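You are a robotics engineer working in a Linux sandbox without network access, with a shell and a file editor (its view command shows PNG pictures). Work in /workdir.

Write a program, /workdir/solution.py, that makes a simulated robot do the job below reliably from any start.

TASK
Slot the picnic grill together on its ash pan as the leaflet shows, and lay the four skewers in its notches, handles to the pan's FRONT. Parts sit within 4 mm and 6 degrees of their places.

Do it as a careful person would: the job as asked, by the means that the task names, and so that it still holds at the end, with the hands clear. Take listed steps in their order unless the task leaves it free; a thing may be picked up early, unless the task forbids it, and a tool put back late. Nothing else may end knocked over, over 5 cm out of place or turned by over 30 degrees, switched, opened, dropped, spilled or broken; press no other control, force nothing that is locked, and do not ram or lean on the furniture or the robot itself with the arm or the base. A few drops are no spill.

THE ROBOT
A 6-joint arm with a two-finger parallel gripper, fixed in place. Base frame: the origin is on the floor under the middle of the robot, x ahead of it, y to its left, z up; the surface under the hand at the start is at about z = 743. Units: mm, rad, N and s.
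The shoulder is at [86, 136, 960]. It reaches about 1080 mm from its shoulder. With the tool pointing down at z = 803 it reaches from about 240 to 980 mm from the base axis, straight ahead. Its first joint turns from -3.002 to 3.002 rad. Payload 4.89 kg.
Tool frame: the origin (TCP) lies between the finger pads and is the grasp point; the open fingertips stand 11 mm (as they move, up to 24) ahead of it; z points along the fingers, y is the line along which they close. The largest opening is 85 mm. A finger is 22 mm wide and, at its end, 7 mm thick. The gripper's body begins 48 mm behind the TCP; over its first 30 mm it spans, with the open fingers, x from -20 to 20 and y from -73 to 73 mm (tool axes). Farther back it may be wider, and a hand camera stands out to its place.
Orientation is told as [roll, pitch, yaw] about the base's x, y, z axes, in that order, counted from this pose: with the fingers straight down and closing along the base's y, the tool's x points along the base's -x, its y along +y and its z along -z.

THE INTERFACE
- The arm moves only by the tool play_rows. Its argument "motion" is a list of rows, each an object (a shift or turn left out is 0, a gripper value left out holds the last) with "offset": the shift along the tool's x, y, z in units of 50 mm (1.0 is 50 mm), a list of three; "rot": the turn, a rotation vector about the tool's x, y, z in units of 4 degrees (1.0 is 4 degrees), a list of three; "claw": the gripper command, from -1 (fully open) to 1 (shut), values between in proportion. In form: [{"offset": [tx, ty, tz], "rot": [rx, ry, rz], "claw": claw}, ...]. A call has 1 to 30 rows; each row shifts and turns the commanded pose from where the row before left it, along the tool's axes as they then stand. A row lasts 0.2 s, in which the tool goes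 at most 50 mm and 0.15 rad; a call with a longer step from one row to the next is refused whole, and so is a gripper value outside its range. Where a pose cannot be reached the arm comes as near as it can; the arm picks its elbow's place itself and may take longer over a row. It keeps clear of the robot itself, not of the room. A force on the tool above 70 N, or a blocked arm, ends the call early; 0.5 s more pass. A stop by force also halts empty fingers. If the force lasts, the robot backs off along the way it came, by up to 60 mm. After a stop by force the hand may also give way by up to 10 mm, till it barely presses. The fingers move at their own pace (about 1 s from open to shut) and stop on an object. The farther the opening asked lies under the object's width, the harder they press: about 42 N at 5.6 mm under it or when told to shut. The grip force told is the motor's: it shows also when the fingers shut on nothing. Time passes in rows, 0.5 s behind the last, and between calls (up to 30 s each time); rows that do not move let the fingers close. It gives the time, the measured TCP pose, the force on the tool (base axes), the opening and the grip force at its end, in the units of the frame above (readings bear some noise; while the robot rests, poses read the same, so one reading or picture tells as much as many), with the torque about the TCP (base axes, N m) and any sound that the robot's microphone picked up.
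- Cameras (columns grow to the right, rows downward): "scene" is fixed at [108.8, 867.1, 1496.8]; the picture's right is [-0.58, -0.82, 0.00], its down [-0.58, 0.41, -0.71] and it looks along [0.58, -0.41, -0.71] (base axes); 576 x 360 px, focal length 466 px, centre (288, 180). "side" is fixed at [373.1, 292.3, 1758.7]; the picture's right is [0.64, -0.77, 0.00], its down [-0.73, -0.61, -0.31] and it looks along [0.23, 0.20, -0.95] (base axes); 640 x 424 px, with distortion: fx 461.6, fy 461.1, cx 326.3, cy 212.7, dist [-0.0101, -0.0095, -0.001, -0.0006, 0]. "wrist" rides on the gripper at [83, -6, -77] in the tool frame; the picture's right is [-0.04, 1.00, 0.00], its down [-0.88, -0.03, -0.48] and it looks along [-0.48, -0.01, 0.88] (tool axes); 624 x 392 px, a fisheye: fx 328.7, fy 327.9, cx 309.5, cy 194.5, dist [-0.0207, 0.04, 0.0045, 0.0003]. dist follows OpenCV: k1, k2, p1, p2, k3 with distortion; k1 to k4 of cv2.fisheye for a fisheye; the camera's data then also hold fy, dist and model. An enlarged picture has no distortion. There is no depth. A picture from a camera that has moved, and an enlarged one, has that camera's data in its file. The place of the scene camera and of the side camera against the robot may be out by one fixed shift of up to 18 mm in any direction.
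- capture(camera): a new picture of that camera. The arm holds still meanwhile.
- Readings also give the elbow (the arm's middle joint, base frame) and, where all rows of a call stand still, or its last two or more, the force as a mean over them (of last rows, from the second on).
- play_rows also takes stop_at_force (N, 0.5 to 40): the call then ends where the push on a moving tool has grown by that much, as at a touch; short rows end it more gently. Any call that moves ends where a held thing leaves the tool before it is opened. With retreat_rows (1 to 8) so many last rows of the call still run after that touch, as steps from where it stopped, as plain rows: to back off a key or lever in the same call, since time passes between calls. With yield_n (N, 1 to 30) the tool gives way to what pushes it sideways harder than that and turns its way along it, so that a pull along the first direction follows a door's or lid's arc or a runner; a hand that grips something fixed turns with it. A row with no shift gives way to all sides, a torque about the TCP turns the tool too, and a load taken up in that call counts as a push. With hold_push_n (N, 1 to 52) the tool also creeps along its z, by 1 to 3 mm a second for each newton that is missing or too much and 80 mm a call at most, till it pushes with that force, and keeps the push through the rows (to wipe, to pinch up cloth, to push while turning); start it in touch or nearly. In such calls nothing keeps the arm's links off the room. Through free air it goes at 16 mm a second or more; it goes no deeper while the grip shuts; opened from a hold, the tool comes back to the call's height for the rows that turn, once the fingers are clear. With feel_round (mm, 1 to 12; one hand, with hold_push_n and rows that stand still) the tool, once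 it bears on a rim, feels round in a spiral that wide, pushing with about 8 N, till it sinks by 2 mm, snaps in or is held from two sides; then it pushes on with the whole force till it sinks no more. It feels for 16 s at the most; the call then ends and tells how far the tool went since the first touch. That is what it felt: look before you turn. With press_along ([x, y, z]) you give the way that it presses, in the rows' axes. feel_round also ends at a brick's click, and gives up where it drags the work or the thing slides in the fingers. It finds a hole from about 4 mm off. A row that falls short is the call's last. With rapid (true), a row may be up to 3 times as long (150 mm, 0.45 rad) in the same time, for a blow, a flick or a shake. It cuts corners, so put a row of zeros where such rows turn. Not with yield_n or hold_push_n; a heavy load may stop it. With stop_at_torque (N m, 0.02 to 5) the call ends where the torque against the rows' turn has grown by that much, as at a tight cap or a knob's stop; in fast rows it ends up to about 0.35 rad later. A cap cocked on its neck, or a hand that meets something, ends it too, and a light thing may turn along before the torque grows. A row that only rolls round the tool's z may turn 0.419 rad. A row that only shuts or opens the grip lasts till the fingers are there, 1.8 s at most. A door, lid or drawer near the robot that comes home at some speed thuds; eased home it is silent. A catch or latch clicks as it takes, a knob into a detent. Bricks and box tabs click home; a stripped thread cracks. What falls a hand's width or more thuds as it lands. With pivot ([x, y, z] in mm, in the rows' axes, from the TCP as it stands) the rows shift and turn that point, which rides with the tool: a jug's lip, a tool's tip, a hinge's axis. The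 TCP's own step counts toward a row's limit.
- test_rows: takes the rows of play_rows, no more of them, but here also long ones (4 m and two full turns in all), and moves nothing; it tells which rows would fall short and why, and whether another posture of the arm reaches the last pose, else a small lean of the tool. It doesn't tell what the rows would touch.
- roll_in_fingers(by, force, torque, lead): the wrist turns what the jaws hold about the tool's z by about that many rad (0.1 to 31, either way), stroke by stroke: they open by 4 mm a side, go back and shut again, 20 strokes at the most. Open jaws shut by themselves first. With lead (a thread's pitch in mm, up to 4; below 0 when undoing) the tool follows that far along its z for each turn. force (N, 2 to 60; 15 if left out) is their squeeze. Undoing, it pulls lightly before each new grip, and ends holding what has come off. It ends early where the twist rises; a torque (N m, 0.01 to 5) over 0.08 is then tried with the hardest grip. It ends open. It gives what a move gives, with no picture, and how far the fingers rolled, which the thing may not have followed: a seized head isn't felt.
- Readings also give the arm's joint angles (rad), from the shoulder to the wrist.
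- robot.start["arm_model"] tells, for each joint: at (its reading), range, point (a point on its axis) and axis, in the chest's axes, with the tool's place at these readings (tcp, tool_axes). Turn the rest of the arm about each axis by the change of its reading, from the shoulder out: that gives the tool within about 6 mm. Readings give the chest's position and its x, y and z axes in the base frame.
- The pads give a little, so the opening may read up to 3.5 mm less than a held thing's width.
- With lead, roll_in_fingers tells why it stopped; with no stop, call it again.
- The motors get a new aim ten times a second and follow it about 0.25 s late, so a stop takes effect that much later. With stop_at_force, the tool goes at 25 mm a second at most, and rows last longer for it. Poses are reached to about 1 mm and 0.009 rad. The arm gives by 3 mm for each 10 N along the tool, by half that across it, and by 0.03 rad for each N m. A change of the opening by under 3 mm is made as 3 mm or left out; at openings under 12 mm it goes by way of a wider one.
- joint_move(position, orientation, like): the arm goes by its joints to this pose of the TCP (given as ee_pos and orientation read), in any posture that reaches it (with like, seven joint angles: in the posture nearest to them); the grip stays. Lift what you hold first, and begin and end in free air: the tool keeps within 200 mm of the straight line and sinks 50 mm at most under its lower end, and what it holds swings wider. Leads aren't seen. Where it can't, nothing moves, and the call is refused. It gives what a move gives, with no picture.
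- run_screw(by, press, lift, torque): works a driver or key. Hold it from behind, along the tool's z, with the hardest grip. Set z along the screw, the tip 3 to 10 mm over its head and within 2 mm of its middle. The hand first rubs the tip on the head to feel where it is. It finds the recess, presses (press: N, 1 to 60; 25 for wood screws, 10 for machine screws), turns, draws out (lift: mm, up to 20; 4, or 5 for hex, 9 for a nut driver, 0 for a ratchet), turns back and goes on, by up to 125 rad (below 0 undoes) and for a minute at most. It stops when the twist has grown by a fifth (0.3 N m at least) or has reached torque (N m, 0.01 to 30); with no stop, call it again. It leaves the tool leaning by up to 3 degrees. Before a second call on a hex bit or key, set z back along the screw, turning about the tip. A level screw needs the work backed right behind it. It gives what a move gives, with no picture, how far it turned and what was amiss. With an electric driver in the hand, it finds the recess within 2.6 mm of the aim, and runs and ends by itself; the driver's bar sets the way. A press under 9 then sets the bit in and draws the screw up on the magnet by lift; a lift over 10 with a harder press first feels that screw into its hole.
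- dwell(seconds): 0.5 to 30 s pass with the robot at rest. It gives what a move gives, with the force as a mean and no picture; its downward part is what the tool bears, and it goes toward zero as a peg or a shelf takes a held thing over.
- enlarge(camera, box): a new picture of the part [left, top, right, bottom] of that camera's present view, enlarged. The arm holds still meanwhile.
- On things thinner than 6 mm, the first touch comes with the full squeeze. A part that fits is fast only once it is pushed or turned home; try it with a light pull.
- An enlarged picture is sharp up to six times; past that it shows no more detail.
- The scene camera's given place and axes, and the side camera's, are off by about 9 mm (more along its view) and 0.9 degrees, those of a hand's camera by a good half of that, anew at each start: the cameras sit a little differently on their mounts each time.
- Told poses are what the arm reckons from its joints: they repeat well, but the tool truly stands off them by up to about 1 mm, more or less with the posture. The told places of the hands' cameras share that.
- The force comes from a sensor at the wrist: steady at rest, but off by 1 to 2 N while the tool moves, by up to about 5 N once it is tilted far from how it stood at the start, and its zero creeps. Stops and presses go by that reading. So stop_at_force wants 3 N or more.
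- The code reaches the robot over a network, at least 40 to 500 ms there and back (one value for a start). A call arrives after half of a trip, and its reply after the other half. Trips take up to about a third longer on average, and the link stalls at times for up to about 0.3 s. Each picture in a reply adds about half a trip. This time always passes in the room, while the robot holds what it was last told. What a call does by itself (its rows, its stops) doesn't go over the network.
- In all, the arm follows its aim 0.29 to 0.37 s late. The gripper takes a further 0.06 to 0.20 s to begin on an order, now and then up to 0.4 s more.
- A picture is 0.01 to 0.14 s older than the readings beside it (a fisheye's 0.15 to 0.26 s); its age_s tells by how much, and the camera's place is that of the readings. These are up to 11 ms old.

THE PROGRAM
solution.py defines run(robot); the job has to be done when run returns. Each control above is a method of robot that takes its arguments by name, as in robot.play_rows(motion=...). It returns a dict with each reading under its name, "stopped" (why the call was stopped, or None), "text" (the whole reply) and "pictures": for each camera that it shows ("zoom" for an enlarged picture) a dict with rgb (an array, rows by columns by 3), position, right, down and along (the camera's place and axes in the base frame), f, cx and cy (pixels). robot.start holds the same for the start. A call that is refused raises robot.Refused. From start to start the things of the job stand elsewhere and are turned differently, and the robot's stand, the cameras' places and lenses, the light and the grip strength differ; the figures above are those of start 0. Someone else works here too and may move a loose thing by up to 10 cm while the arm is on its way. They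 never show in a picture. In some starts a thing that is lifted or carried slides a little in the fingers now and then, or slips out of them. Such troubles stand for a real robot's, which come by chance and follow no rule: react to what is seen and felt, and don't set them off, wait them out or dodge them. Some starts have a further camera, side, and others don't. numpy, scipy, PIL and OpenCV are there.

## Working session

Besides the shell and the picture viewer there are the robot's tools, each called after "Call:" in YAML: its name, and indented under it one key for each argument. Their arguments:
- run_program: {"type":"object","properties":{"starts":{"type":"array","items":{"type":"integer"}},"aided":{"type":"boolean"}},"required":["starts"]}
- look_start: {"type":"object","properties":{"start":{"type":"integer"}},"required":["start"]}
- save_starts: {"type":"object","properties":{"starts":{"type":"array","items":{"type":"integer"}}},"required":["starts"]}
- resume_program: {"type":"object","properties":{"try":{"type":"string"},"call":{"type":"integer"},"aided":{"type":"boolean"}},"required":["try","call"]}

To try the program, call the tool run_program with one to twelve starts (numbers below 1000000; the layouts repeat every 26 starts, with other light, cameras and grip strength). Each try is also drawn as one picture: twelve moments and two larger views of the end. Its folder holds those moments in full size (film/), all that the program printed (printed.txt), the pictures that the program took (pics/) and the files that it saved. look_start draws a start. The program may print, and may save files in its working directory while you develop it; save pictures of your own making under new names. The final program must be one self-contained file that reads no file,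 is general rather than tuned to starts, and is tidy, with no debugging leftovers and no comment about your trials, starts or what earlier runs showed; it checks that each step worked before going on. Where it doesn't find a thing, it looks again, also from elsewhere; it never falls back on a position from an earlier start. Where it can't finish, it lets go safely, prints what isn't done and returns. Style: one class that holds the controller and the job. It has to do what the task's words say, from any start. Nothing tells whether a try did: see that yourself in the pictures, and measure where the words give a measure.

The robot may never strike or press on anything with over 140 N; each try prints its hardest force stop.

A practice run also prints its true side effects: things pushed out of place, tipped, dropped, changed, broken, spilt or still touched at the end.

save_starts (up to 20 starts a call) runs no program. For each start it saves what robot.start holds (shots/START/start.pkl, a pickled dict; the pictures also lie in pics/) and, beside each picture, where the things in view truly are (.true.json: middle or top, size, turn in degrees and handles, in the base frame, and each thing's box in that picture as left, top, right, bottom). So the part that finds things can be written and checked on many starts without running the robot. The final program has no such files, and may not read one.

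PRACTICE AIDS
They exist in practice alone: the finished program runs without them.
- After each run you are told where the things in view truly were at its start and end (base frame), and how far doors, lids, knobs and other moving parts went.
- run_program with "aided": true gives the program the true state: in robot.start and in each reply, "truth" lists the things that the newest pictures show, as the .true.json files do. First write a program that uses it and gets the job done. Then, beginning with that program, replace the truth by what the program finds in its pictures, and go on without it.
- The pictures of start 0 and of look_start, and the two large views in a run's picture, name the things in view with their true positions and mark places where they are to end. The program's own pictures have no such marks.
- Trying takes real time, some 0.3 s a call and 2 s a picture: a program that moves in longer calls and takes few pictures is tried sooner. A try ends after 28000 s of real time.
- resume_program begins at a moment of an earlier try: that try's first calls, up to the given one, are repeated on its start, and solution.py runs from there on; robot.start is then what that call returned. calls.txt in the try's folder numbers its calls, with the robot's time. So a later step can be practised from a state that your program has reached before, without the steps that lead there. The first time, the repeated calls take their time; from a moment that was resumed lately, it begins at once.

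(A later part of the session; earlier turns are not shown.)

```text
  result [ 14.   -1.  -23.7] 22

start 23: the program ran to its end; ended at 330 s after 223 calls; force stops 0; side effects: none; picture: runs/009_start23/film.png
truly, at the start (base frame, mm): steel ash pan middle [550.0, 216.0, 758.0], turned -90.0 degrees; black end plate middle [576.0, 631.0, 807.0], turned -11.0 degrees; red side plate middle [553.0, 510.0, 783.0], turned 169.0 degrees; black end plate middle [564.0, 569.0, 807.0], turned -11.0 degrees; red side plate middle [541.0, 448.0, 783.0], turned 169.0 degrees; fire grate middle [572.0, -147.0, 763.0], turned -175.0 degrees; flat skewer middle [543.0, 45.0, 760.0], turned -77.0 degrees; flat skewer middle [558.0, 4.0, 763.0], turned -85.0 degrees; flat skewer middle [561.0, -30.0, 763.0], turned -85.0 degrees; flat skewer middle [564.0, -63.0, 763.0], turned -86.0 degrees; skewer board middle [566.0, -78.0, 751.0], turned -85.0 degrees
truly, at the end (base frame, mm): steel ash pan middle [549.0, 216.0, 758.0], turned -90.0 degrees; black end plate middle [549.0, 311.0, 802.0], turned 0.0 degrees; red side plate middle [483.0, 216.0, 826.0], turned 90.0 degrees; black end plate middle [549.0, 121.0, 802.0], turned 180.0 degrees; red side plate middle [614.0, 216.0, 826.0], turned -90.0 degrees; fire grate middle [549.0, 216.0, 812.0], turned -90.0 degrees; flat skewer middle [527.0, 286.0, 852.0], turned -90.0 degrees; flat skewer middle [527.0, 240.0, 852.0], turned -90.0 degrees; flat skewer middle [527.0, 194.0, 852.0], turned -90.0 degrees; flat skewer middle [527.0, 147.0, 852.0], turned -90.0 degrees; plate rack middle [556.0, 532.0, 756.0], turned -101.0 degrees; skewer board middle [566.0, -78.0, 751.0], turned -85.0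 degrees; picnic grill leaflet middle [887.0, 241.0, 873.0], turned -91.0 degrees
yaw -0.2 tilt 5 w 13.3 [-0.07  0.44  0.89] [-0.08, -0.01, 0.0]
  weight 1.14
   carry t 233.1 inhand [ 0.4 -0.8  1.7] yaw -0.2 tilt 6 w 13.3 [-0.3  0.5 -0.2] [-0.06, -0.04, 0.01]
  pan moved [0. 0. 0.]
   zoom t 233.1 inhand [ 0.4 -0.8  1.7] yaw -0.2 tilt 6 w 13.3 [-0.3  0.5 -0.2] [-0.06, -0.04, 0.01]
  down True 0.5 [-0.5  0.4  2.4] [-0.08, -0.39, 0.01] 13.3 [-0.4  0.7  0.5]
   seated t 237.1 inhand [ 0.5 -0.5  3.6] yaw -0.1 tilt 3 w 13.3 [-0.5  0.4  2.4] [-0.08, -0.39, 0.01]
  result [-0.7  0.4 -0.7] 0
skewer t 247.2 moved [0. 0. 0.] tilt 0
  grasp [-82.   0.  17.] [ 0.  0. -1.]
  grip True 13.3 39.6 [0.11 0.48 0.76]
   grip t 256.1 inhand [-1.2 -0.2  0.9] yaw 0.0 tilt 0 w 13.3 [0.11 0.48 0.76] [-0.07, 0.01, 0.02]
  weight 0.98
   carry t 261.9 inhand [-0.2 -1.2  1.3] yaw -0.1 tilt 0 w 13.3 [-0.6  0.3  0.2] [-0.05, -0.07, 0.01]
  pan moved [0. 0. 0.]
   zoom t 261.9 inhand [-0.2 -1.2  1.3] yaw -0.1 tilt 0 w 13.3 [-0.6  0.3  0.2] [-0.05, -0.07, 0.01]
  down True -0.6 [-0.3  0.6  0.6] [-0.06, -0.01, 0.01] 13.3 [-0.6  0.7 -0.6]
   seated t 266.2 inhand [-0.3 -0.2  1.2] yaw -0.1 tilt 0 w 13.3 [-0.3  0.6  0.6] [-0.06, -0.01, 0.01]
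  result [-0.7  0.8 -0.7] 0
skewer t 276.7 moved [0. 0. 0.] tilt 0
  grasp [-82.   0.  17.] [ 0.  0. -1.]
  grip True 13.3 40.1 [-0.37  0.54  0.59]
   grip t 285.4 inhand [-1.3  0.   1. ] yaw -0.2 tilt 0 w 13.3 [-0.37  0.54  0.59] [-0.12, -0.02, 0.0]
  weight 0.69
   carry t 291.2 inhand [-1.1 -1.1  1.3] yaw -0.2 tilt 0 w 13.3 [-0.5  0.3 -0.5] [-0.03, -0.07, 0.0]
  pan moved [0. 0. 0.]
   zoom t 291.2 inhand [-1.1 -1.1  1.3] yaw -0.2 tilt 0 w 13.3 [-0.5  0.3 -0.5] [-0.03, -0.07, 0.0]
  down True -0.3 [-0.1  0.1  0.2] [-0.01, 0.0, 0.0] 13.3 [-0.1  0.9 -0.3]
   seated t 295.4 inhand [-0.7 -1.   1.4] yaw -0.2 tilt 0 w 13.3 [-0.1  0.1  0.2] [-0.01, 0.0, 0.0]
  result [-0.7  0.2 -0.7] 0
skewer t 306.1 moved [0. 0. 0.] tilt 0
  grasp [-82.   0.  17.] [ 0.  0. -1.]
  grip True 13.3 39.8 [-0.39  0.51  0.81]
   grip t 315.0 inhand [-0.7 -0.6  0.9] yaw -0.0 tilt 0 w 13.3 [-0.39  0.51  0.81] [-0.08, -0.07, 0.01]
  weight 1.2
   carry t 320.6 inhand [-0.  -0.6  1.4] yaw -0.0 tilt 0 w 13.3 [-0.1  0.7 -0.1] [-0.09, 0.02, -0.01]
  pan moved [0. 0. 0.]
   zoom t 320.6 inhand [-0.  -0.6  1.4] yaw -0.0 tilt 0 w 13.3 [-0.1  0.7 -0.1] [-0.09, 0.02, -0.01]
  down True -0.5 [0.1 0.5 0. ] [-0.07, 0.03, 0.01] 13.3 [-0.2  1.1 -0.5]
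   seated t 324.6 inhand [-0.6 -0.6  0.4] yaw -0.0 tilt 0 w 13.3 [0.1 0.5 0. ] [-0.07, 0.03, 0.01]
  result [-0.7  0.6 -0.7] 0
```

```bash
cd /workdir; ls; ls src runs; wc -l src/*; cat src/a_head.py src/c_arm.py
```

```text
base.py
m1.py
m2.py
m3.py
mont.py
pics
rect.py
runs
shots
solution.py
src
start0
tr.py
runs:
003_start0
005_start2
006_start2
007_start2
008_start2
009_start0
009_start1
009_start12
009_start13
009_start14
009_start18
009_start19
009_start21
009_start23
009_start3
009_start4
009_start7

src:
a_head.py
aided.py
c_arm.py
   42 src/a_head.py
  103 src/aided.py
  158 src/c_arm.py
  303 total
"""Slots the picnic grill together on its ash pan and lays the four skewers in its notches."""
from itertools import product
from types import SimpleNamespace

import cv2
import numpy as np
from scipy.ndimage import gaussian_filter1d
from scipy.spatial.transform import Rotation

X, Y, Z = np.eye(3)
DOWN = np.diag([-1.0, 1.0, -1.0])


def unit(v):
    return v / (np.linalg.norm(v, axis=-1, keepdims=True) + 1e-12)


def turn(vector):
    return Rotation.from_rotvec(vector).as_matrix()


def frame(R=np.eye(3), p=(0, 0, 0)):
    T = np.eye(4)
    T[:3, :3], T[:3, 3] = R, p
    return T


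def inv(T):
    return frame(T[:3, :3].T, -T[:3, :3].T @ T[:3, 3])


def at(T, points):
    return np.asarray(points, float) @ T[:3, :3].T + T[:3, 3]


def shifted(T, by):
    return frame(T[:3, :3], T[:3, 3] + by)


def angle(A, B):
    return float(np.arccos(np.clip((np.trace(A[:3, :3].T @ B[:3, :3]) - 1) / 2, -1, 1)))


class Grill:
    """The controller of the arm and the job itself."""

    def __init__(self, robot):
        self.robot = robot
        self.read(robot.start)
        self.aim = self.tool.copy()
        self.lens = robot.start["pictures"]["wrist"]
        self.mount = inv(self.tool) @ camera_frame(self.lens)
        self.mount_error = np.eye(4)
        self.scale = 1.0
        self.table = 743.0
        model = robot.start["arm_model"]
        points = np.array(model["point"])
        self.shoulder = points[0] + robot.start["chest position"]
        self.hand_length = np.linalg.norm(np.array(model["tcp"]) - points[6]) + abs((points[6] - points[5]) @ model["axis"][6])
        self.wrist_length = abs((points[6] - points[5]) @ model["axis"][5])
        self.arm_offset = (points[6] - points[0]) @ model["axis"][1]
        self.arm_length = sum(np.linalg.norm(np.cross(points[b] - points[a], model["axis"][1])) for a, b in ((1, 3), (3, 4)))
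        self.roll_range = model["range"][6][1]

    # ------------------------------------------------------------------ the arm

    def read(self, reply):
        self.reply = reply
        self.tool = frame(Rotation.from_euler("xyz", reply["orientation"]).as_matrix() @ DOWN, reply["ee_pos"])
        self.width = reply["width"]
        self.force = np.array(reply.get("mean force", reply["wrist_force"]))
        return reply

    def wrist(self, p, z):
        """For a TCP and a finger direction: the reach left over, and the tool's x at zero roll."""
        w = p - self.hand_length * z - self.shoulder
        swing = np.arctan2(w[1], w[0]) - np.arcsin(min(1.0, self.arm_offset / np.hypot(w[0], w[1])))
        across = np.array([-np.sin(swing), np.cos(swing), 0.0])
        out = unit(np.array([-z[2] * across[1], z[2] * across[0], z[0] * across[1] - z[1] * across[0]]))
        stretch = np.linalg.norm(w - self.wrist_length * out - self.arm_offset * across)
        return min(self.arm_length - stretch, np.hypot(w[0], w[1]) - 260), -out

    def posture(self, T):
        """The reach left over at this tool pose, and the angle of the last joint."""
        spare, x = self.wrist(T[:3, 3], T[:3, 2])
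        return spare, np.arctan2(-x @ T[:3, 1], x @ T[:3, 0])

    def reachable(self, *poses, spare=6.0):
        return all(left > spare and abs(roll) < self.roll_range - 0.03 for left, roll in map(self.posture, poses))

    def play(self, poses, opening=None, **options):
        """Sends the tool through these poses. Tells whether it got through unstopped."""
        for first in range(0, len(poses), 30):
            part, rows, start = poses[first:first + 30], [], self.aim
            for before, pose in zip([start] + part, part):
                step = inv(before) @ pose
                rows.append({"offset": (step[:3, 3] / 50).tolist(),
                             "rot": (Rotation.from_matrix(step[:3, :3]).as_rotvec(degrees=True) / 4).tolist()})
            if opening is not None:
                rows[0]["claw"] = float(np.clip(1 - 2 * opening / 85, -1, 1))
            reply = self.read(self.robot.play_rows(motion=rows, **options))
            self.aim = part[-1]
            if reply["stopped"]:
                self.aim = self.tool.copy()
                if "row's line" in reply["stopped"]:
                    way = unit(part[-1][:3, 3] - start[:3, 3])
                    self.aim = shifted(part[-1], way * (way @ (self.tool - part[-1])[:3, 3]))
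                return False
            if "short" in reply["text"] or np.linalg.norm((self.aim - self.tool)[:3, 3]) > 15:
                print('SHORT', reply["text"], (self.aim - self.tool)[:3, 3])  #D
                self.aim = self.tool.copy()
                return False
        return True

    def line(self, goal, step=25.0, opening=None, rest=1, **options):
        """Moves straight to a nearby pose."""
        start = self.aim
        way = (goal - start)[:3, 3]
        twist = Rotation.from_matrix(start[:3, :3].T @ goal[:3, :3]).as_rotvec()
        n = int(max(np.linalg.norm(way) / step, np.linalg.norm(twist) / 0.1)) + 1
        poses = [frame(start[:3, :3] @ turn(twist * i / n), start[:3, 3] + way * i / n) for i in range(1, n + 1)]
        return self.play(poses + [poses[-1]] * rest, opening, **options)

    def travel(self, goal, height=0.0, opening=None):
        """Moves through free air, crossing at no less than this height, the way round that the last joint allows."""
        start = self.aim
        a, b = start[:3, 3], goal[:3, 3]
        rolls = self.posture(start)[1], self.posture(goal)[1]
        up, over = (np.array([p[0], p[1], max(p[2], height)]) for p in (a, b))
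        path = [start]
        for p, q, u, v in ((a, up, 0, 0), (up, over, 0, 1), (over, b, 1, 1)):
            n = int(max(np.linalg.norm(q - p) / 5, (v - u) * (abs(rolls[1] - rolls[0]) + angle(start, goal)) / 0.02)) + 1
            for t in np.arange(1, n + 1) / n:
                share, point = u + t * (v - u), p + t * (q - p)
                z = unit((1 - share) * start[:3, 2] + share * goal[:3, 2])
                for _ in range(4):
                    spare, x = self.wrist(point, z)
                    outward = (point - self.hand_length * z - self.shoulder) * [1, 1, 0]
                    if spare >= 5 or np.linalg.norm(outward) < 400:
                        break
                    point = point - unit(outward) * (5.1 - spare)
                x = turn(z * ((1 - share) * rolls[0] + share * rolls[1])) @ x
                path.append(frame(np.stack([x, np.cross(z, x), z], 1), point))
        path.append(goal)
        poses = [start]
        for pose, following in zip(path, path[1:]):
            if np.linalg.norm((following - poses[-1])[:3, 3]) > 45 or angle(following, poses[-1]) > 0.14:
                poses.append(pose)
        return self.play(poses[1:] + [goal] * 2, opening)

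    def fingers(self, opening):
        self.play([self.aim], opening)

    def weigh(self):
        self.read(self.robot.dwell(seconds=0.5))
        return -self.force[2]

    # ------------------------------------------------------------------ the camera

    def shoot(self, points=None):
        """A picture from the hand: the whole view, or enlarged round these points."""
        if points is None:
            reply = self.robot.capture(camera="wrist")
        else:
            height, width = self.lens["rgb"].shape[:2]
            uv = pixels(self.lens, at(inv(self.tool @ self.mount @ self.mount_error), points))
            low = np.clip(uv.min(0) - 15, 0, [width - 80, height - 80])
            high = np.clip(uv.max(0) + 15, low + 80, [width, height])
            reply = self.robot.enlarge(camera="wrist", box=[int(v) for v in (*low, *high)])
        picture = next(iter(reply["pictures"].values()))
        view = SimpleNamespace(lens=picture, told=camera_frame(picture), tool=self.tool, width=self.width, maps={})
        self.record(view, reply)  #D
        return view

    def stand(self, eye, target, floor):
        """A tool pose that puts the camera at the eye, or as near as may be, looking at the target."""
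        eye = np.array(eye, float)
        sight = unit(self.mount[:3, :3] @ [0, -0.1, 1])
        roll_now = self.posture(self.aim)[1]
        for _ in range(30):
            R = Rotation.align_vectors([unit(target - eye)], [sight])[0].as_matrix()
            options = []
            for spin in np.radians(np.arange(0, 360, 10)):
                axes = R @ turn(sight * spin)
                pose = frame(axes, eye - axes @ self.mount[:3, 3])
                lean = np.arccos(-axes[2, 2])
                if lean < 1.0 and self.reachable(pose, spare=15) and at(pose, HAND)[:, 2].min() > floor:
                    options.append((2 * lean ** 2 + 0.4 * abs(self.posture(pose)[1] - roll_now), pose))
            if options:
                return min(options, key=lambda option: option[0])[1]
            easy = self.shoulder + 520 * unit((target - self.shoulder) * [1, 1, 0]) + 200 * Z
            eye += 20 * unit(easy - eye)
        raise RuntimeError("no place to look from")

    def view_from(self, eye, points, floor=150.0, whole=False):
        """Takes the camera to the eye, the hand staying this far over the table, and pictures the points."""
        points = np.atleast_2d(points)
        pose = self.stand(eye, (points.min(0) + points.max(0)) / 2, self.table + floor)
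        self.travel(pose, self.table + floor + 45, opening=None if self.held else 85)
        return self.shoot(None if whole else points)
```

```bash
cd /workdir; cat src/aided.py; cat tr.py base.py rect.py mont.py
```

```text
    held=None; tag=''; count=0
    def record(self, view, reply):
        import pickle
        self.note(reply); self.count+=1
        pickle.dump(dict(vars(view),truth=reply.get('truth'),tag=self.tag,t=self.reply['t']),open(f'v{self.count:03d}_{self.tag}.pkl','wb'))
    def note(self,reply):
        if reply.get('truth'): self.truth=reply['truth']
    def true(self,kind):
        name={'pan':'ash pan','end':'end plate','side':'side plate','grate':'grate','skewer':'flat skewer'}[kind]; out=[]
        for t in self.truth:
            if name in t['name']:
                R=turn(Z*np.radians(t['yaw']+(90 if kind in('pan','skewer') else 0)))
                out.append((frame(R,t['centre']-R@np.array({'pan':(0,0,18),'end':(0,-6.5,60),'side':(0,0,35),'grate':(0,0,15),'skewer':(0,0,0)}[kind])*self.scale*[1,0,1]),t['tilt']))
        return out
    def near(self,kind,T):
        l=self.true(kind)
        return min(l,key=lambda a:np.linalg.norm((a[0]-T)[:3,3])) if l else (T,-1)
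    def box(self,T,h): return at(T,np.array(list(product(*h)))*self.scale)
    def inhand(self,kind,G,n):
        self.tag=kind+'_'+n; v=self.shoot() if n!='zoom' else self.shoot(at(self.tool,[[0,-40,20],[110,40,0]]))
        T,tilt=self.near(kind,self.tool@inv(G)); D=G@inv(self.tool)@T
        print('  ',n,'t',self.reply['t'],'inhand',D[:3,3].round(1),'yaw',np.degrees(np.arctan2(D[1,0],D[0,0])).round(1),'tilt',tilt,'w',self.width,self.force,self.reply['moment'])
    def job(self):
        self.note(self.robot.start)
        self.travel(shifted(self.aim,[0,0,1120-self.aim[2,3]]))
        self.tag='over'; allt={}
        for b in np.radians([55,28,0]):
            d=np.array([np.cos(b),np.sin(b),0]); self.view_from(d*480+Z*1230,d*660+Z*743,whole=True)
            for t in self.truth: allt[(t['name'],*np.round(np.array(t['centre'])))]=t
        self.truth=list(allt.values())
        p=[t for t in self.truth if 'ash pan' in t['name']][0]; s=self.scale=p['size'][0]/270; self.table=p['foot_top_z'][0]
        W={k:[a[0] for a in self.true(k)] for k in('pan','end','side','grate','skewer')}
        for k in W: W[k]=[a for i,a in enumerate(W[k]) if all(np.linalg.norm((a-b)[:3,3])>8 for b in W[k][:i])]
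        g=W['grate'][0]; d=unit((g[:3,3]-self.shoulder)*[1,1,0]); n=np.cross(Z,d); self.tag='cal'
        for e in (-130*d+330*Z,-130*n+190*Z,30*d+250*Z,130*n+190*Z):
            self.view_from(g[:3,3]+e,self.box(g,[(-115,115),(-78,78),(0,)]),floor=70)
        pan=W['pan'][0]; self.tag='pan'; PB=[(-100,100),(-145,145),(0,30)]
        self.view_from(at(pan,[-30,0,310]),self.box(pan,PB))
        self.tag='front'; self.view_from(at(pan,[-260,0,190]),self.box(pan,[(-90,),(-70,70),(0,14)]),floor=80)
        self.tag='rack'; c=np.mean([T[:3,3] for T in W['end']+W['side']],0); C=frame(p=c)
        for e in ([-60,-200,330],[-220,-20,330],[-20,60,380]): self.view_from(c+e,self.box(C,[(-150,150),(-150,150),(0,120)]))
        F=frame(turn(Z*np.pi)); Q=turn(Z*np.pi/2)
        ends=sorted(W['end'],key=lambda T:-T[1,3]); k=1 if ends[0][0,0]>0 else -1
        E={1:frame(p=np.array([0,105,4])*s),-1:F@frame(p=np.array([0,105,4])*s)}
        todo=[('end',ends[0],[E[k]]),('end',ends[1],[E[-k]])]
        todo+=[('side',T,[frame(Q,np.array([x,0,54])*s)@f for f in(np.eye(4),F)]) for T,x in zip(sorted(W['side'],key=lambda T:T[1,3]),(68,-68))]
        todo+=[('grate',g,[frame(Q,np.array([0,0,58])*s)@f for f in(np.eye(4),F)])]
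        todo+=[('skewer',T,[frame(p=np.array([-22,y,116])*s)]) for T,y in zip(sorted(W['skewer'],key=lambda T:(T[0,0]>0,-T[1,3])),(72,24,-24,-72))]
        BX={'end':[(-90,90),(-10,10),(0,125)],'side':[(-125,125),(-10,10),(0,75)],'grate':[(-105,105),(-68,68),(0,)],'skewer':[(-130,130),(-15,15),(0,)]}
        for kind,T,seats in todo:
            self.tag=kind+'_pre'
            m=at(T,np.mean([np.array(list(product(*BX[kind])))],1)[0]); yy=T[:3,1]*np.sign(T[1,1])
            for e in (-110*yy+240*Z-40*X,40*yy+260*Z-40*X): self.view_from(m+e,self.box(T,BX[kind]))
            T2,tilt=self.near(kind,T); print(kind,'t',self.reply['t'],'moved',(T2-T)[:3,3].round(),'tilt',tilt); T=T2
            if kind=='end': T=T@frame(p=Z*60*s)@frame(turn(X*np.radians(tilt)))@frame(p=-Z*60*s)
            opts=[]
            for seat,sp,b,x in product(seats,(0,np.pi),np.radians([0,10,-10,20,-20,30,-30,40,-40,50,-50]) if kind in('end','side') else [0],(0,20,-20,40,-40,55,-55,70,-70) if kind in('end','side') else [0]):
                G=frame(turn(Y*b)@turn(Z*sp)@DOWN,{'end':[x,0,120*s-12],'side':[x,0,70*s-12],'grate':[0,0,2*s+28],'skewer':[-85*s,0,17]}[kind])
                if kind in('end','side') and self.box(inv(G),[(-85,85),(0,),(120,)] if kind=='end' else [(-122,122),(0,),(70,)])[:,2].min()<-44: continue
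                if self.reachable(T@G,shifted(T@G,Z*35),pan@seat@G,shifted(pan@seat@G,Z*70)): opts.append((abs(b)+abs(x)/50+.05*abs(self.posture(pan@seat@G)[1]),G,seat))
            if not opts: print('NO GRASP'); continue
            _,G,seat=min(opts,key=lambda o:o[0]); P=T@G; print('  grasp',G[:3,3].round(),P[:3,2].round(2))
            self.travel(P@frame(p=-Z*50),self.table+190,opening=24); self.tag=kind+'_hover'; self.shoot()
            T2,tilt=self.near(kind,T)
            if np.linalg.norm((T2-T)[:3,3])>8:
                print('  MOVED at hover',(T2-T)[:3,3].round(),tilt); T=T2; P=T@G; self.travel(P@frame(p=-Z*50),self.table+190)
            ok=self.line(P,stop_at_force=8); w0=self.weigh(); self.fingers(0); print('  grip',ok,self.width,self.reply['gripper_force'],self.force); self.held=1
            self.inhand(kind,G,'grip')
            self.line(shifted(self.aim,T[:3,2]*35),step=12); print('  weight',round(self.weigh()-w0,2))
            H=self.table+150+max(G[2,3],30)
            hov=pan@seat@G; hov=shifted(hov,Z*(95 if kind!='skewer' else 45)-pan[:3,1]*(seat[1,3]*.6 if kind=='end' else 0))
            self.travel(hov,H); self.inhand(kind,G,'carry'); p2=self.near('pan',pan)[0]; print('  pan moved',(p2-pan)[:3,3].round()); pan=p2; self.inhand(kind,G,'zoom')
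            if self.width<1: print('LOST'); self.held=None; continue
            S=pan@seat@G; up={'end':42,'side':80,'grate':76,'skewer':20}[kind]
            for dx,dy in ((0,0),(2,0),(-2,0),(0,2),(0,-2)):
                self.line(shifted(S,[dx,dy,up])); ok=self.line(shifted(S,[dx,dy,-6 if kind!='skewer' else 0]),step=5,stop_at_force=8)
                left=self.tool[2,3]-S[2,3]; print('  down',ok,round(left,1),self.force,self.reply['moment'],self.width,(self.tool-self.aim)[:3,3].round(1))
                if left<8: break
            self.inhand(kind,G,'seated')
            self.fingers(24); self.held=None; self.line(self.aim@frame(p=-Z*50)); self.tag=kind+'_post'
            self.view_from(at(pan,[-130,0,370]),self.box(pan,[(-100,100),(-135,135),(0,124)]))
            T2,tilt=self.near(kind,pan@seat); pan=self.near('pan',pan)[0]; print('  result',(inv(pan@seat)@T2)[:3,3].round(1),tilt)

HAND=np.array([(x,y,z) for x in(-20,20) for y,z in((-50,24),(50,24),(-73,-48),(73,-48))]+[(110,y,-65) for y in(-30,30)])
def camera_frame(p):
    return frame(Rotation.from_matrix(np.stack([p['right'],p['down'],p['along']],1)).as_matrix(),p['position'])
def pixels(p,c):
    u=c[:,:2]/c[:,2:]
    if p.get('model')=='fisheye':
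        r=np.linalg.norm(u,axis=1,keepdims=True)+1e-12; t=np.arctan(r); k=p['dist']
        u=u/r*t*(1+k[0]*t**2+k[1]*t**4+k[2]*t**6+k[3]*t**8)
    return u*[p['f'],p.get('fy',p['f'])]+[p['cx'],p['cy']]
def run(robot):
    f=robot.play_rows
    class W:
        def __getattr__(s,n): return getattr(robot,n)
        def play_rows(s,**k):
            o=f(**k)
            ex=[l for l in o['text'].split('\n') if l.split(':')[0] not in('t','ee_pos','orientation','wrist_force','moment','width','gripper_force','joint angles','elbow','chest position','chest axes','mean force',"joints allow a turn about the tool's z of") and "row's line" not in l]
            if ex: print('   !!',o['t'],ex)
            return o
    Grill(W()).job()
import json,glob,pickle
def truth(s):
    out={}
    for f in glob.glob(f'shots/{s}/pics/*.true.json'):
        for t in json.load(open(f))['things']:
            out[(t['name'],tuple(t.get('centre',t.get('top',[0]))))]=t
    return sorted(out.values(),key=lambda t:t['name'])
if __name__=='__main__':
  for s in range(26):
    d=pickle.load(open(f'shots/{s}/start.pkl','rb'))
    print('==',s,d['ee_pos'],d['orientation'],d['chest position'],list(d['pictures']), d['pictures']['scene']['position'])
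    for t in truth(s):
        print('  ',t['name'][:9],*[ (v) for k,v in t.items() if k not in('name','box')])
import numpy as np, cv2, pickle, time
from scipy.spatial.transform import Rotation as Rot
R0=np.diag([-1.,1.,-1.])
def rz(a): return Rot.from_rotvec([0,0,a]).as_matrix()
def down(yaw,pitch=0.,roll=0.):
    return Rot.from_euler('xyz',[roll,pitch,yaw]).as_matrix()@R0
class B:
    def __init__(s,robot):
        s.r=robot; s.n=0; s.note(robot.start)
    def note(s,o):
        s.o=o
        if 'ee_pos' in o:
            s.p=np.array(o['ee_pos'],float); s.R=Rot.from_euler('xyz',o['orientation']).as_matrix()@R0
        return o
    def go(s,p,R=None,claw=None,step=45,**kw):
        p=np.array(p,float); R=s.R if R is None else R
        dq=arm(p,R)[1]-arm(s.p,s.R)[1]
        if abs(dq)>2.4 and not kw.get('_x'):
            s.go((s.p+p)/2+[0,0,abs(s.p[2]-p[2])/2+40],down(np.arctan2(p[1],p[0])-.25-(arm(s.p,s.R)[1]+dq/2)),_x=1)
        kw.pop('_x',0)
        rv=Rot.from_matrix(s.R.T@R).as_rotvec()
        n=int(max(1,np.ceil(np.linalg.norm(p-s.p)/step),np.ceil(np.linalg.norm(rv)/0.14)))
        rows=[];Rc=s.R.copy()
        for i in range(n):
            row={'offset':(Rc.T@(p-s.p)/n/50).tolist(),'rot':(np.degrees(rv)/n/4).tolist()}
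            if claw is not None: row['claw']=claw
            rows.append(row); Rc=Rc@Rot.from_rotvec(rv/n).as_matrix()
        for i in range(0,n,30):
            o=s.note(s.r.play_rows(motion=rows[i:i+30],**kw))
            if o['stopped']: break
        print('go',p.round(1),'->',s.p,'ang',np.degrees(Rot.from_matrix(s.R.T@R).as_rotvec()).round(2),'F',o['wrist_force'],'w',o['width'],o['stopped'],'t',o['t'],list(o.get('pictures',{})))
        return o
    def cap(s,name,cam='wrist',box=None):
        o=s.r.capture(camera=cam) if box is None else s.r.enlarge(camera=cam,box=box)
        p=list(o['pictures'].values())[0]
        cv2.imwrite(name+'.png',p['rgb'][...,::-1]); pickle.dump(dict(p,tcp=s.p,R=s.R,truth=o.get('truth')),open(name+'.pkl','wb'))
        return o
def arm(p,R):
    """(reach margin, wrist roll angle)"""
    W=np.array(p,float)-242.2*R[:,2]-[60,0,960]
    q1=np.arctan2(W[1],W[0])-np.arcsin(133.9/np.hypot(W[0],W[1]))
    n=np.array([-np.sin(q1),np.cos(q1),0])
    a=np.cross(R[:,2],n); a/=np.linalg.norm(a)
    P=W-100*a-133.9*n
    q7=np.arctan2(np.cross(-a,R[:,0])@R[:,2],-a@R[:,0])
    return 815.5-np.linalg.norm(P),q7
def proj(p,X):
    X=np.atleast_2d(X)-p['position']; c=np.stack([X@p['right'],X@p['down'],X@p['along']],-1)
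    u=c[:,:2]/c[:,2:]
    if p.get('model')=='fisheye':
        r=np.linalg.norm(u,axis=1,keepdims=True)+1e-12; t=np.arctan(r); k=p['dist']
        u=u/r*t*(1+k[0]*t**2+k[1]*t**4+k[2]*t**6+k[3]*t**8)
    return u*[p['f'],p.get('fy',p['f'])]+[p['cx'],p['cy']]
class C(B):
    def __init__(s,robot):
        B.__init__(s,robot); w=s.w=robot.start['pictures']['wrist']
        s.ct=s.R.T@(w['position']-s.p); s.cR=s.R.T@np.stack([w['right'],w['down'],w['along']],1)
    def view(s,name,X,dist,R,half):
        d=R@s.cR@np.array([0,-0.1,1]); d/=np.linalg.norm(d)
        s.go(np.array(X)-dist*d-R@s.ct,R)
        s.note(s.r.dwell(seconds=0.5))
        h=np.arctan(half/dist)*s.w['f']; u,v=s.w['cx'],s.w['cy']-0.1*s.w['f']
        return s.cap(name,box=[int(max(0,u-h)),int(max(0,v-h)),int(min(624,u+h)),int(min(392,v+h))])
    def fixed(s,name,cam,X,half):
        p=s.r.start['pictures'][cam]; u,v=proj(p,X)[0]; h=half*p['f']/np.linalg.norm(X-p['position']); H,W=p['rgb'].shape[:2]
        return s.cap(name,cam,[int(max(0,u-h)),int(max(0,v-h*H/W)),int(min(W,u+h)),int(min(H,v+h*H/W))])
    def claw(s,w):
        o=s.note(s.r.play_rows(motion=[{'claw':float(np.clip(1-2*w/85,-1,1))}])); print('claw',w,o['width'],o['gripper_force'],o['wrist_force'],o['moment'],o['t']); return o
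def find(T,n): return sorted([t for t in T if n in t['name']],key=lambda t:t['centre'][1])
def short(T,n): return [(t['centre'],t['yaw'],t['tilt']) for t in find(T or [],n)]
from base import *
def load(d,n): return pickle.load(open(f'runs/{d}/{n}.pkl','rb'))
def corr(p,c):
    q=dict(p); R=np.stack([p['right'],p['down'],p['along']],1); q['position']=p['position']+R@c[3:]; R=R@Rot.from_rotvec(c[:3]).as_matrix()
    q['right'],q['down'],q['along']=R.T; return q
def rect(p,o,u,v,ur,vr,k=5,step=10,grid=True):
    a=np.arange(ur[0],ur[1],1/k); b=np.arange(vr[1],vr[0],-1/k)
    A,Bb=np.meshgrid(a,b); X=np.array(o,float)+A[...,None]*u+Bb[...,None]*v
    uv=proj(p,X.reshape(-1,3)).reshape(*A.shape,2).astype(np.float32)
    im=cv2.remap(np.ascontiguousarray(p['rgb'][...,::-1]),uv[...,0],uv[...,1],cv2.INTER_CUBIC)
    if grid:
        g=im.copy()
        for x in range(int(np.ceil(ur[0]/step))*step,int(ur[1]),step):
            c=int(round((x-ur[0])*k)); cv2.line(g,(c,0),(c,9999),(255,255,0),1); cv2.putText(im,str(x),(c+1,10),0,.35,(0,255,0),1); cv2.putText(g,str(x),(c+1,10),0,.35,(0,255,0),1)
        for y in range(int(np.ceil(vr[0]/step))*step,int(vr[1]),step):
            c=int(round((vr[1]-y)*k)); cv2.line(g,(0,c),(9999,c),(255,255,0),1); cv2.putText(im,str(y),(0,c-1),0,.35,(0,255,0),1); cv2.putText(g,str(y),(0,c-1),0,.35,(0,255,0),1)
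        im=cv2.addWeighted(im,.7,g,.3,0)
    return im
import sys,cv2,numpy as np
def mont(files,out,cols=2,scale=1):
    ims=[cv2.imread(f) if isinstance(f,str) else f for f in files]
    h=max(i.shape[0] for i in ims);w=max(i.shape[1] for i in ims)
    rows=-(-len(ims)//cols); M=np.zeros((rows*h,cols*w,3),np.uint8)
    for k,i in enumerate(ims): M[k//cols*h:k//cols*h+i.shape[0],k%cols*w:k%cols*w+i.shape[1]]=i
    if scale!=1: M=cv2.resize(M,None,fx=scale,fy=scale,interpolation=cv2.INTER_CUBIC if scale>1 else cv2.INTER_AREA)
    cv2.imwrite(out,M)
if __name__=='__main__': mont(sys.argv[4:],sys.argv[1],int(sys.argv[2]),float(sys.argv[3]))
```

```bash
cd /workdir; cat m3.py
```

```text
from rect import *
from scipy.ndimage import gaussian_filter1d as g1
X,Y,Z=np.eye(3)
def unit(v): return v/np.linalg.norm(v,axis=-1,keepdims=True)
def ring(c,step=4):
    c=np.array(c,float); P=[];T=[]
    for a,b in zip(c,np.roll(c,-1,0)):
        n=max(1,int(np.linalg.norm(b-a)/step))
        for u in (np.arange(n)+.5)/n: P.append(a+u*(b-a)); T.append(unit(b-a))
    return np.array(P),np.array(T)
def box(x0,x1,y0,y1): return [(x0,y0,1),(x1,y0,1),(x1,y1,1),(x0,y1,1)]
rs=[ring(box(-102,102,-65,65))]+[ring(box(x-3,x+3,-48,48)[::-1]) for x in (-90,-72,-54,-36,36,54,72,90)]
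P0=np.vstack([r[0] for r in rs]);T0=np.vstack([r[1] for r in rs]);O0=np.cross(T0,Z)
def match(v,R,p,s,rad):
    eye=R.T@(v['position']-p)/s; P=P0-np.sign(((eye-P0)*O0).sum(1))[:,None]*Z
    W=p+s*P@R.T; T=T0@R.T; N=unit(np.cross(W-v['position'],T)); N*=np.sign((N*(O0@R.T)).sum(1))[:,None]
    d=np.arange(-rad,rad,.15); uv=proj(v,(W[:,None]+d[:,None]*N[:,None]).reshape(-1,3)).reshape(len(W),-1,2).astype(np.float32)
    f=v['rgb'].astype(np.float32); pr=cv2.remap(f[...,0]*1.2-f[...,2],uv[...,0],uv[...,1],cv2.INTER_LINEAR)
    g=g1(pr,3,axis=1,order=1); i=(g*np.exp(-(d/rad)**2)).argmax(1); ok=g.max(1)>1
    Q=W+d[i][:,None]*N; Rc=np.stack([v['right'],v['down'],v['along']],1)
    return P[ok],(unit(np.cross(Q-v['position'],T))@Rc)[ok]
def solve(obs,R,p,s,c,full):
    for it in range(15):
        J=[];r=[]
        for v,P,N in obs:
            v=corr(v,c); Rc=np.stack([v['right'],v['down'],v['along']],1); Nw=N@Rc.T; A=s*P@R.T; Xc=(p+A-v['position'])@Rc
            r.append((N*Xc).sum(1)); J.append(np.c_[np.cross(A,Nw),Nw,0*(Nw*A).sum(1)/s,np.cross(N,Xc),-N])
        rr=r; J=np.vstack(J)[:,:13 if full else 6]; r=np.concatenate(r); w=1/np.sqrt(1+(r/max(.2,2*np.median(abs(r))))**2)
        x=np.zeros(13); x[:J.shape[1]]=np.linalg.lstsq(J*w[:,None],-r*w,rcond=None)[0]
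        R=Rot.from_rotvec(x[:3]).as_matrix()@R; p=p+x[3:6]; s+=x[6]; c=c+x[7:]
    return R,p,s,c,[np.median(abs(a)).round(2) for a in rr]
d='005_start2'; obs=[]
for i in range(6):
    v=load(d,f'g{i}'); R=rz(np.radians(-6)); p=np.array([537,-42,752.]); s=1.016
    for rad in (8,5,3,1.5):
        o=(v,*match(v,R,p,s,rad)); R,p,_,_,e=solve([o],R,p,s,np.zeros(6),False)
    print(p.round(1),np.degrees(Rot.from_matrix(R).as_rotvec()).round(2),e); obs.append(o)
R,p,s,c,e=solve(obs,R,p,s,np.zeros(6),True); print(p.round(1),np.degrees(Rot.from_matrix(R).as_rotvec()).round(2),s,np.degrees(c[:3]),c[3:],e)
R=rz(np.radians(6.3))*s; o=np.array([553,339,p[2]-9*s]); L=lambda n:corr(load(d,n),c)
k=11
a=rect(L('k0'),o+R@[0,0,36],R[:,0],R[:,1],(-90,-40),(-125,-85),k=k,step=5)
a2=rect(L('k0'),o+R@[0,0,12],R[:,0],R[:,1],(-100,-50),(-145,-105),k=k,step=5)
b=rect(L('k1'),o+R@[-78,0,0],R[:,1],R[:,2],(-130,-80),(0,40),k=k,step=5)
e=rect(L('k2'),o+R@[0,-110,0],R[:,0],R[:,2],(-90,-40),(0,40),k=k,step=5)
f=rect(L('k1'),o+R@[-90,0,0],R[:,1],R[:,2],(-140,-90),(-10,30),k=k,step=5)
g=rect(L('p0'),o+R@[0,0,36],R[:,0],R[:,1],(40,90),(85,125),k=k,step=5)
from mont import *
mont([a,a2,b,e,f,g],'pics/a.png',3)
```

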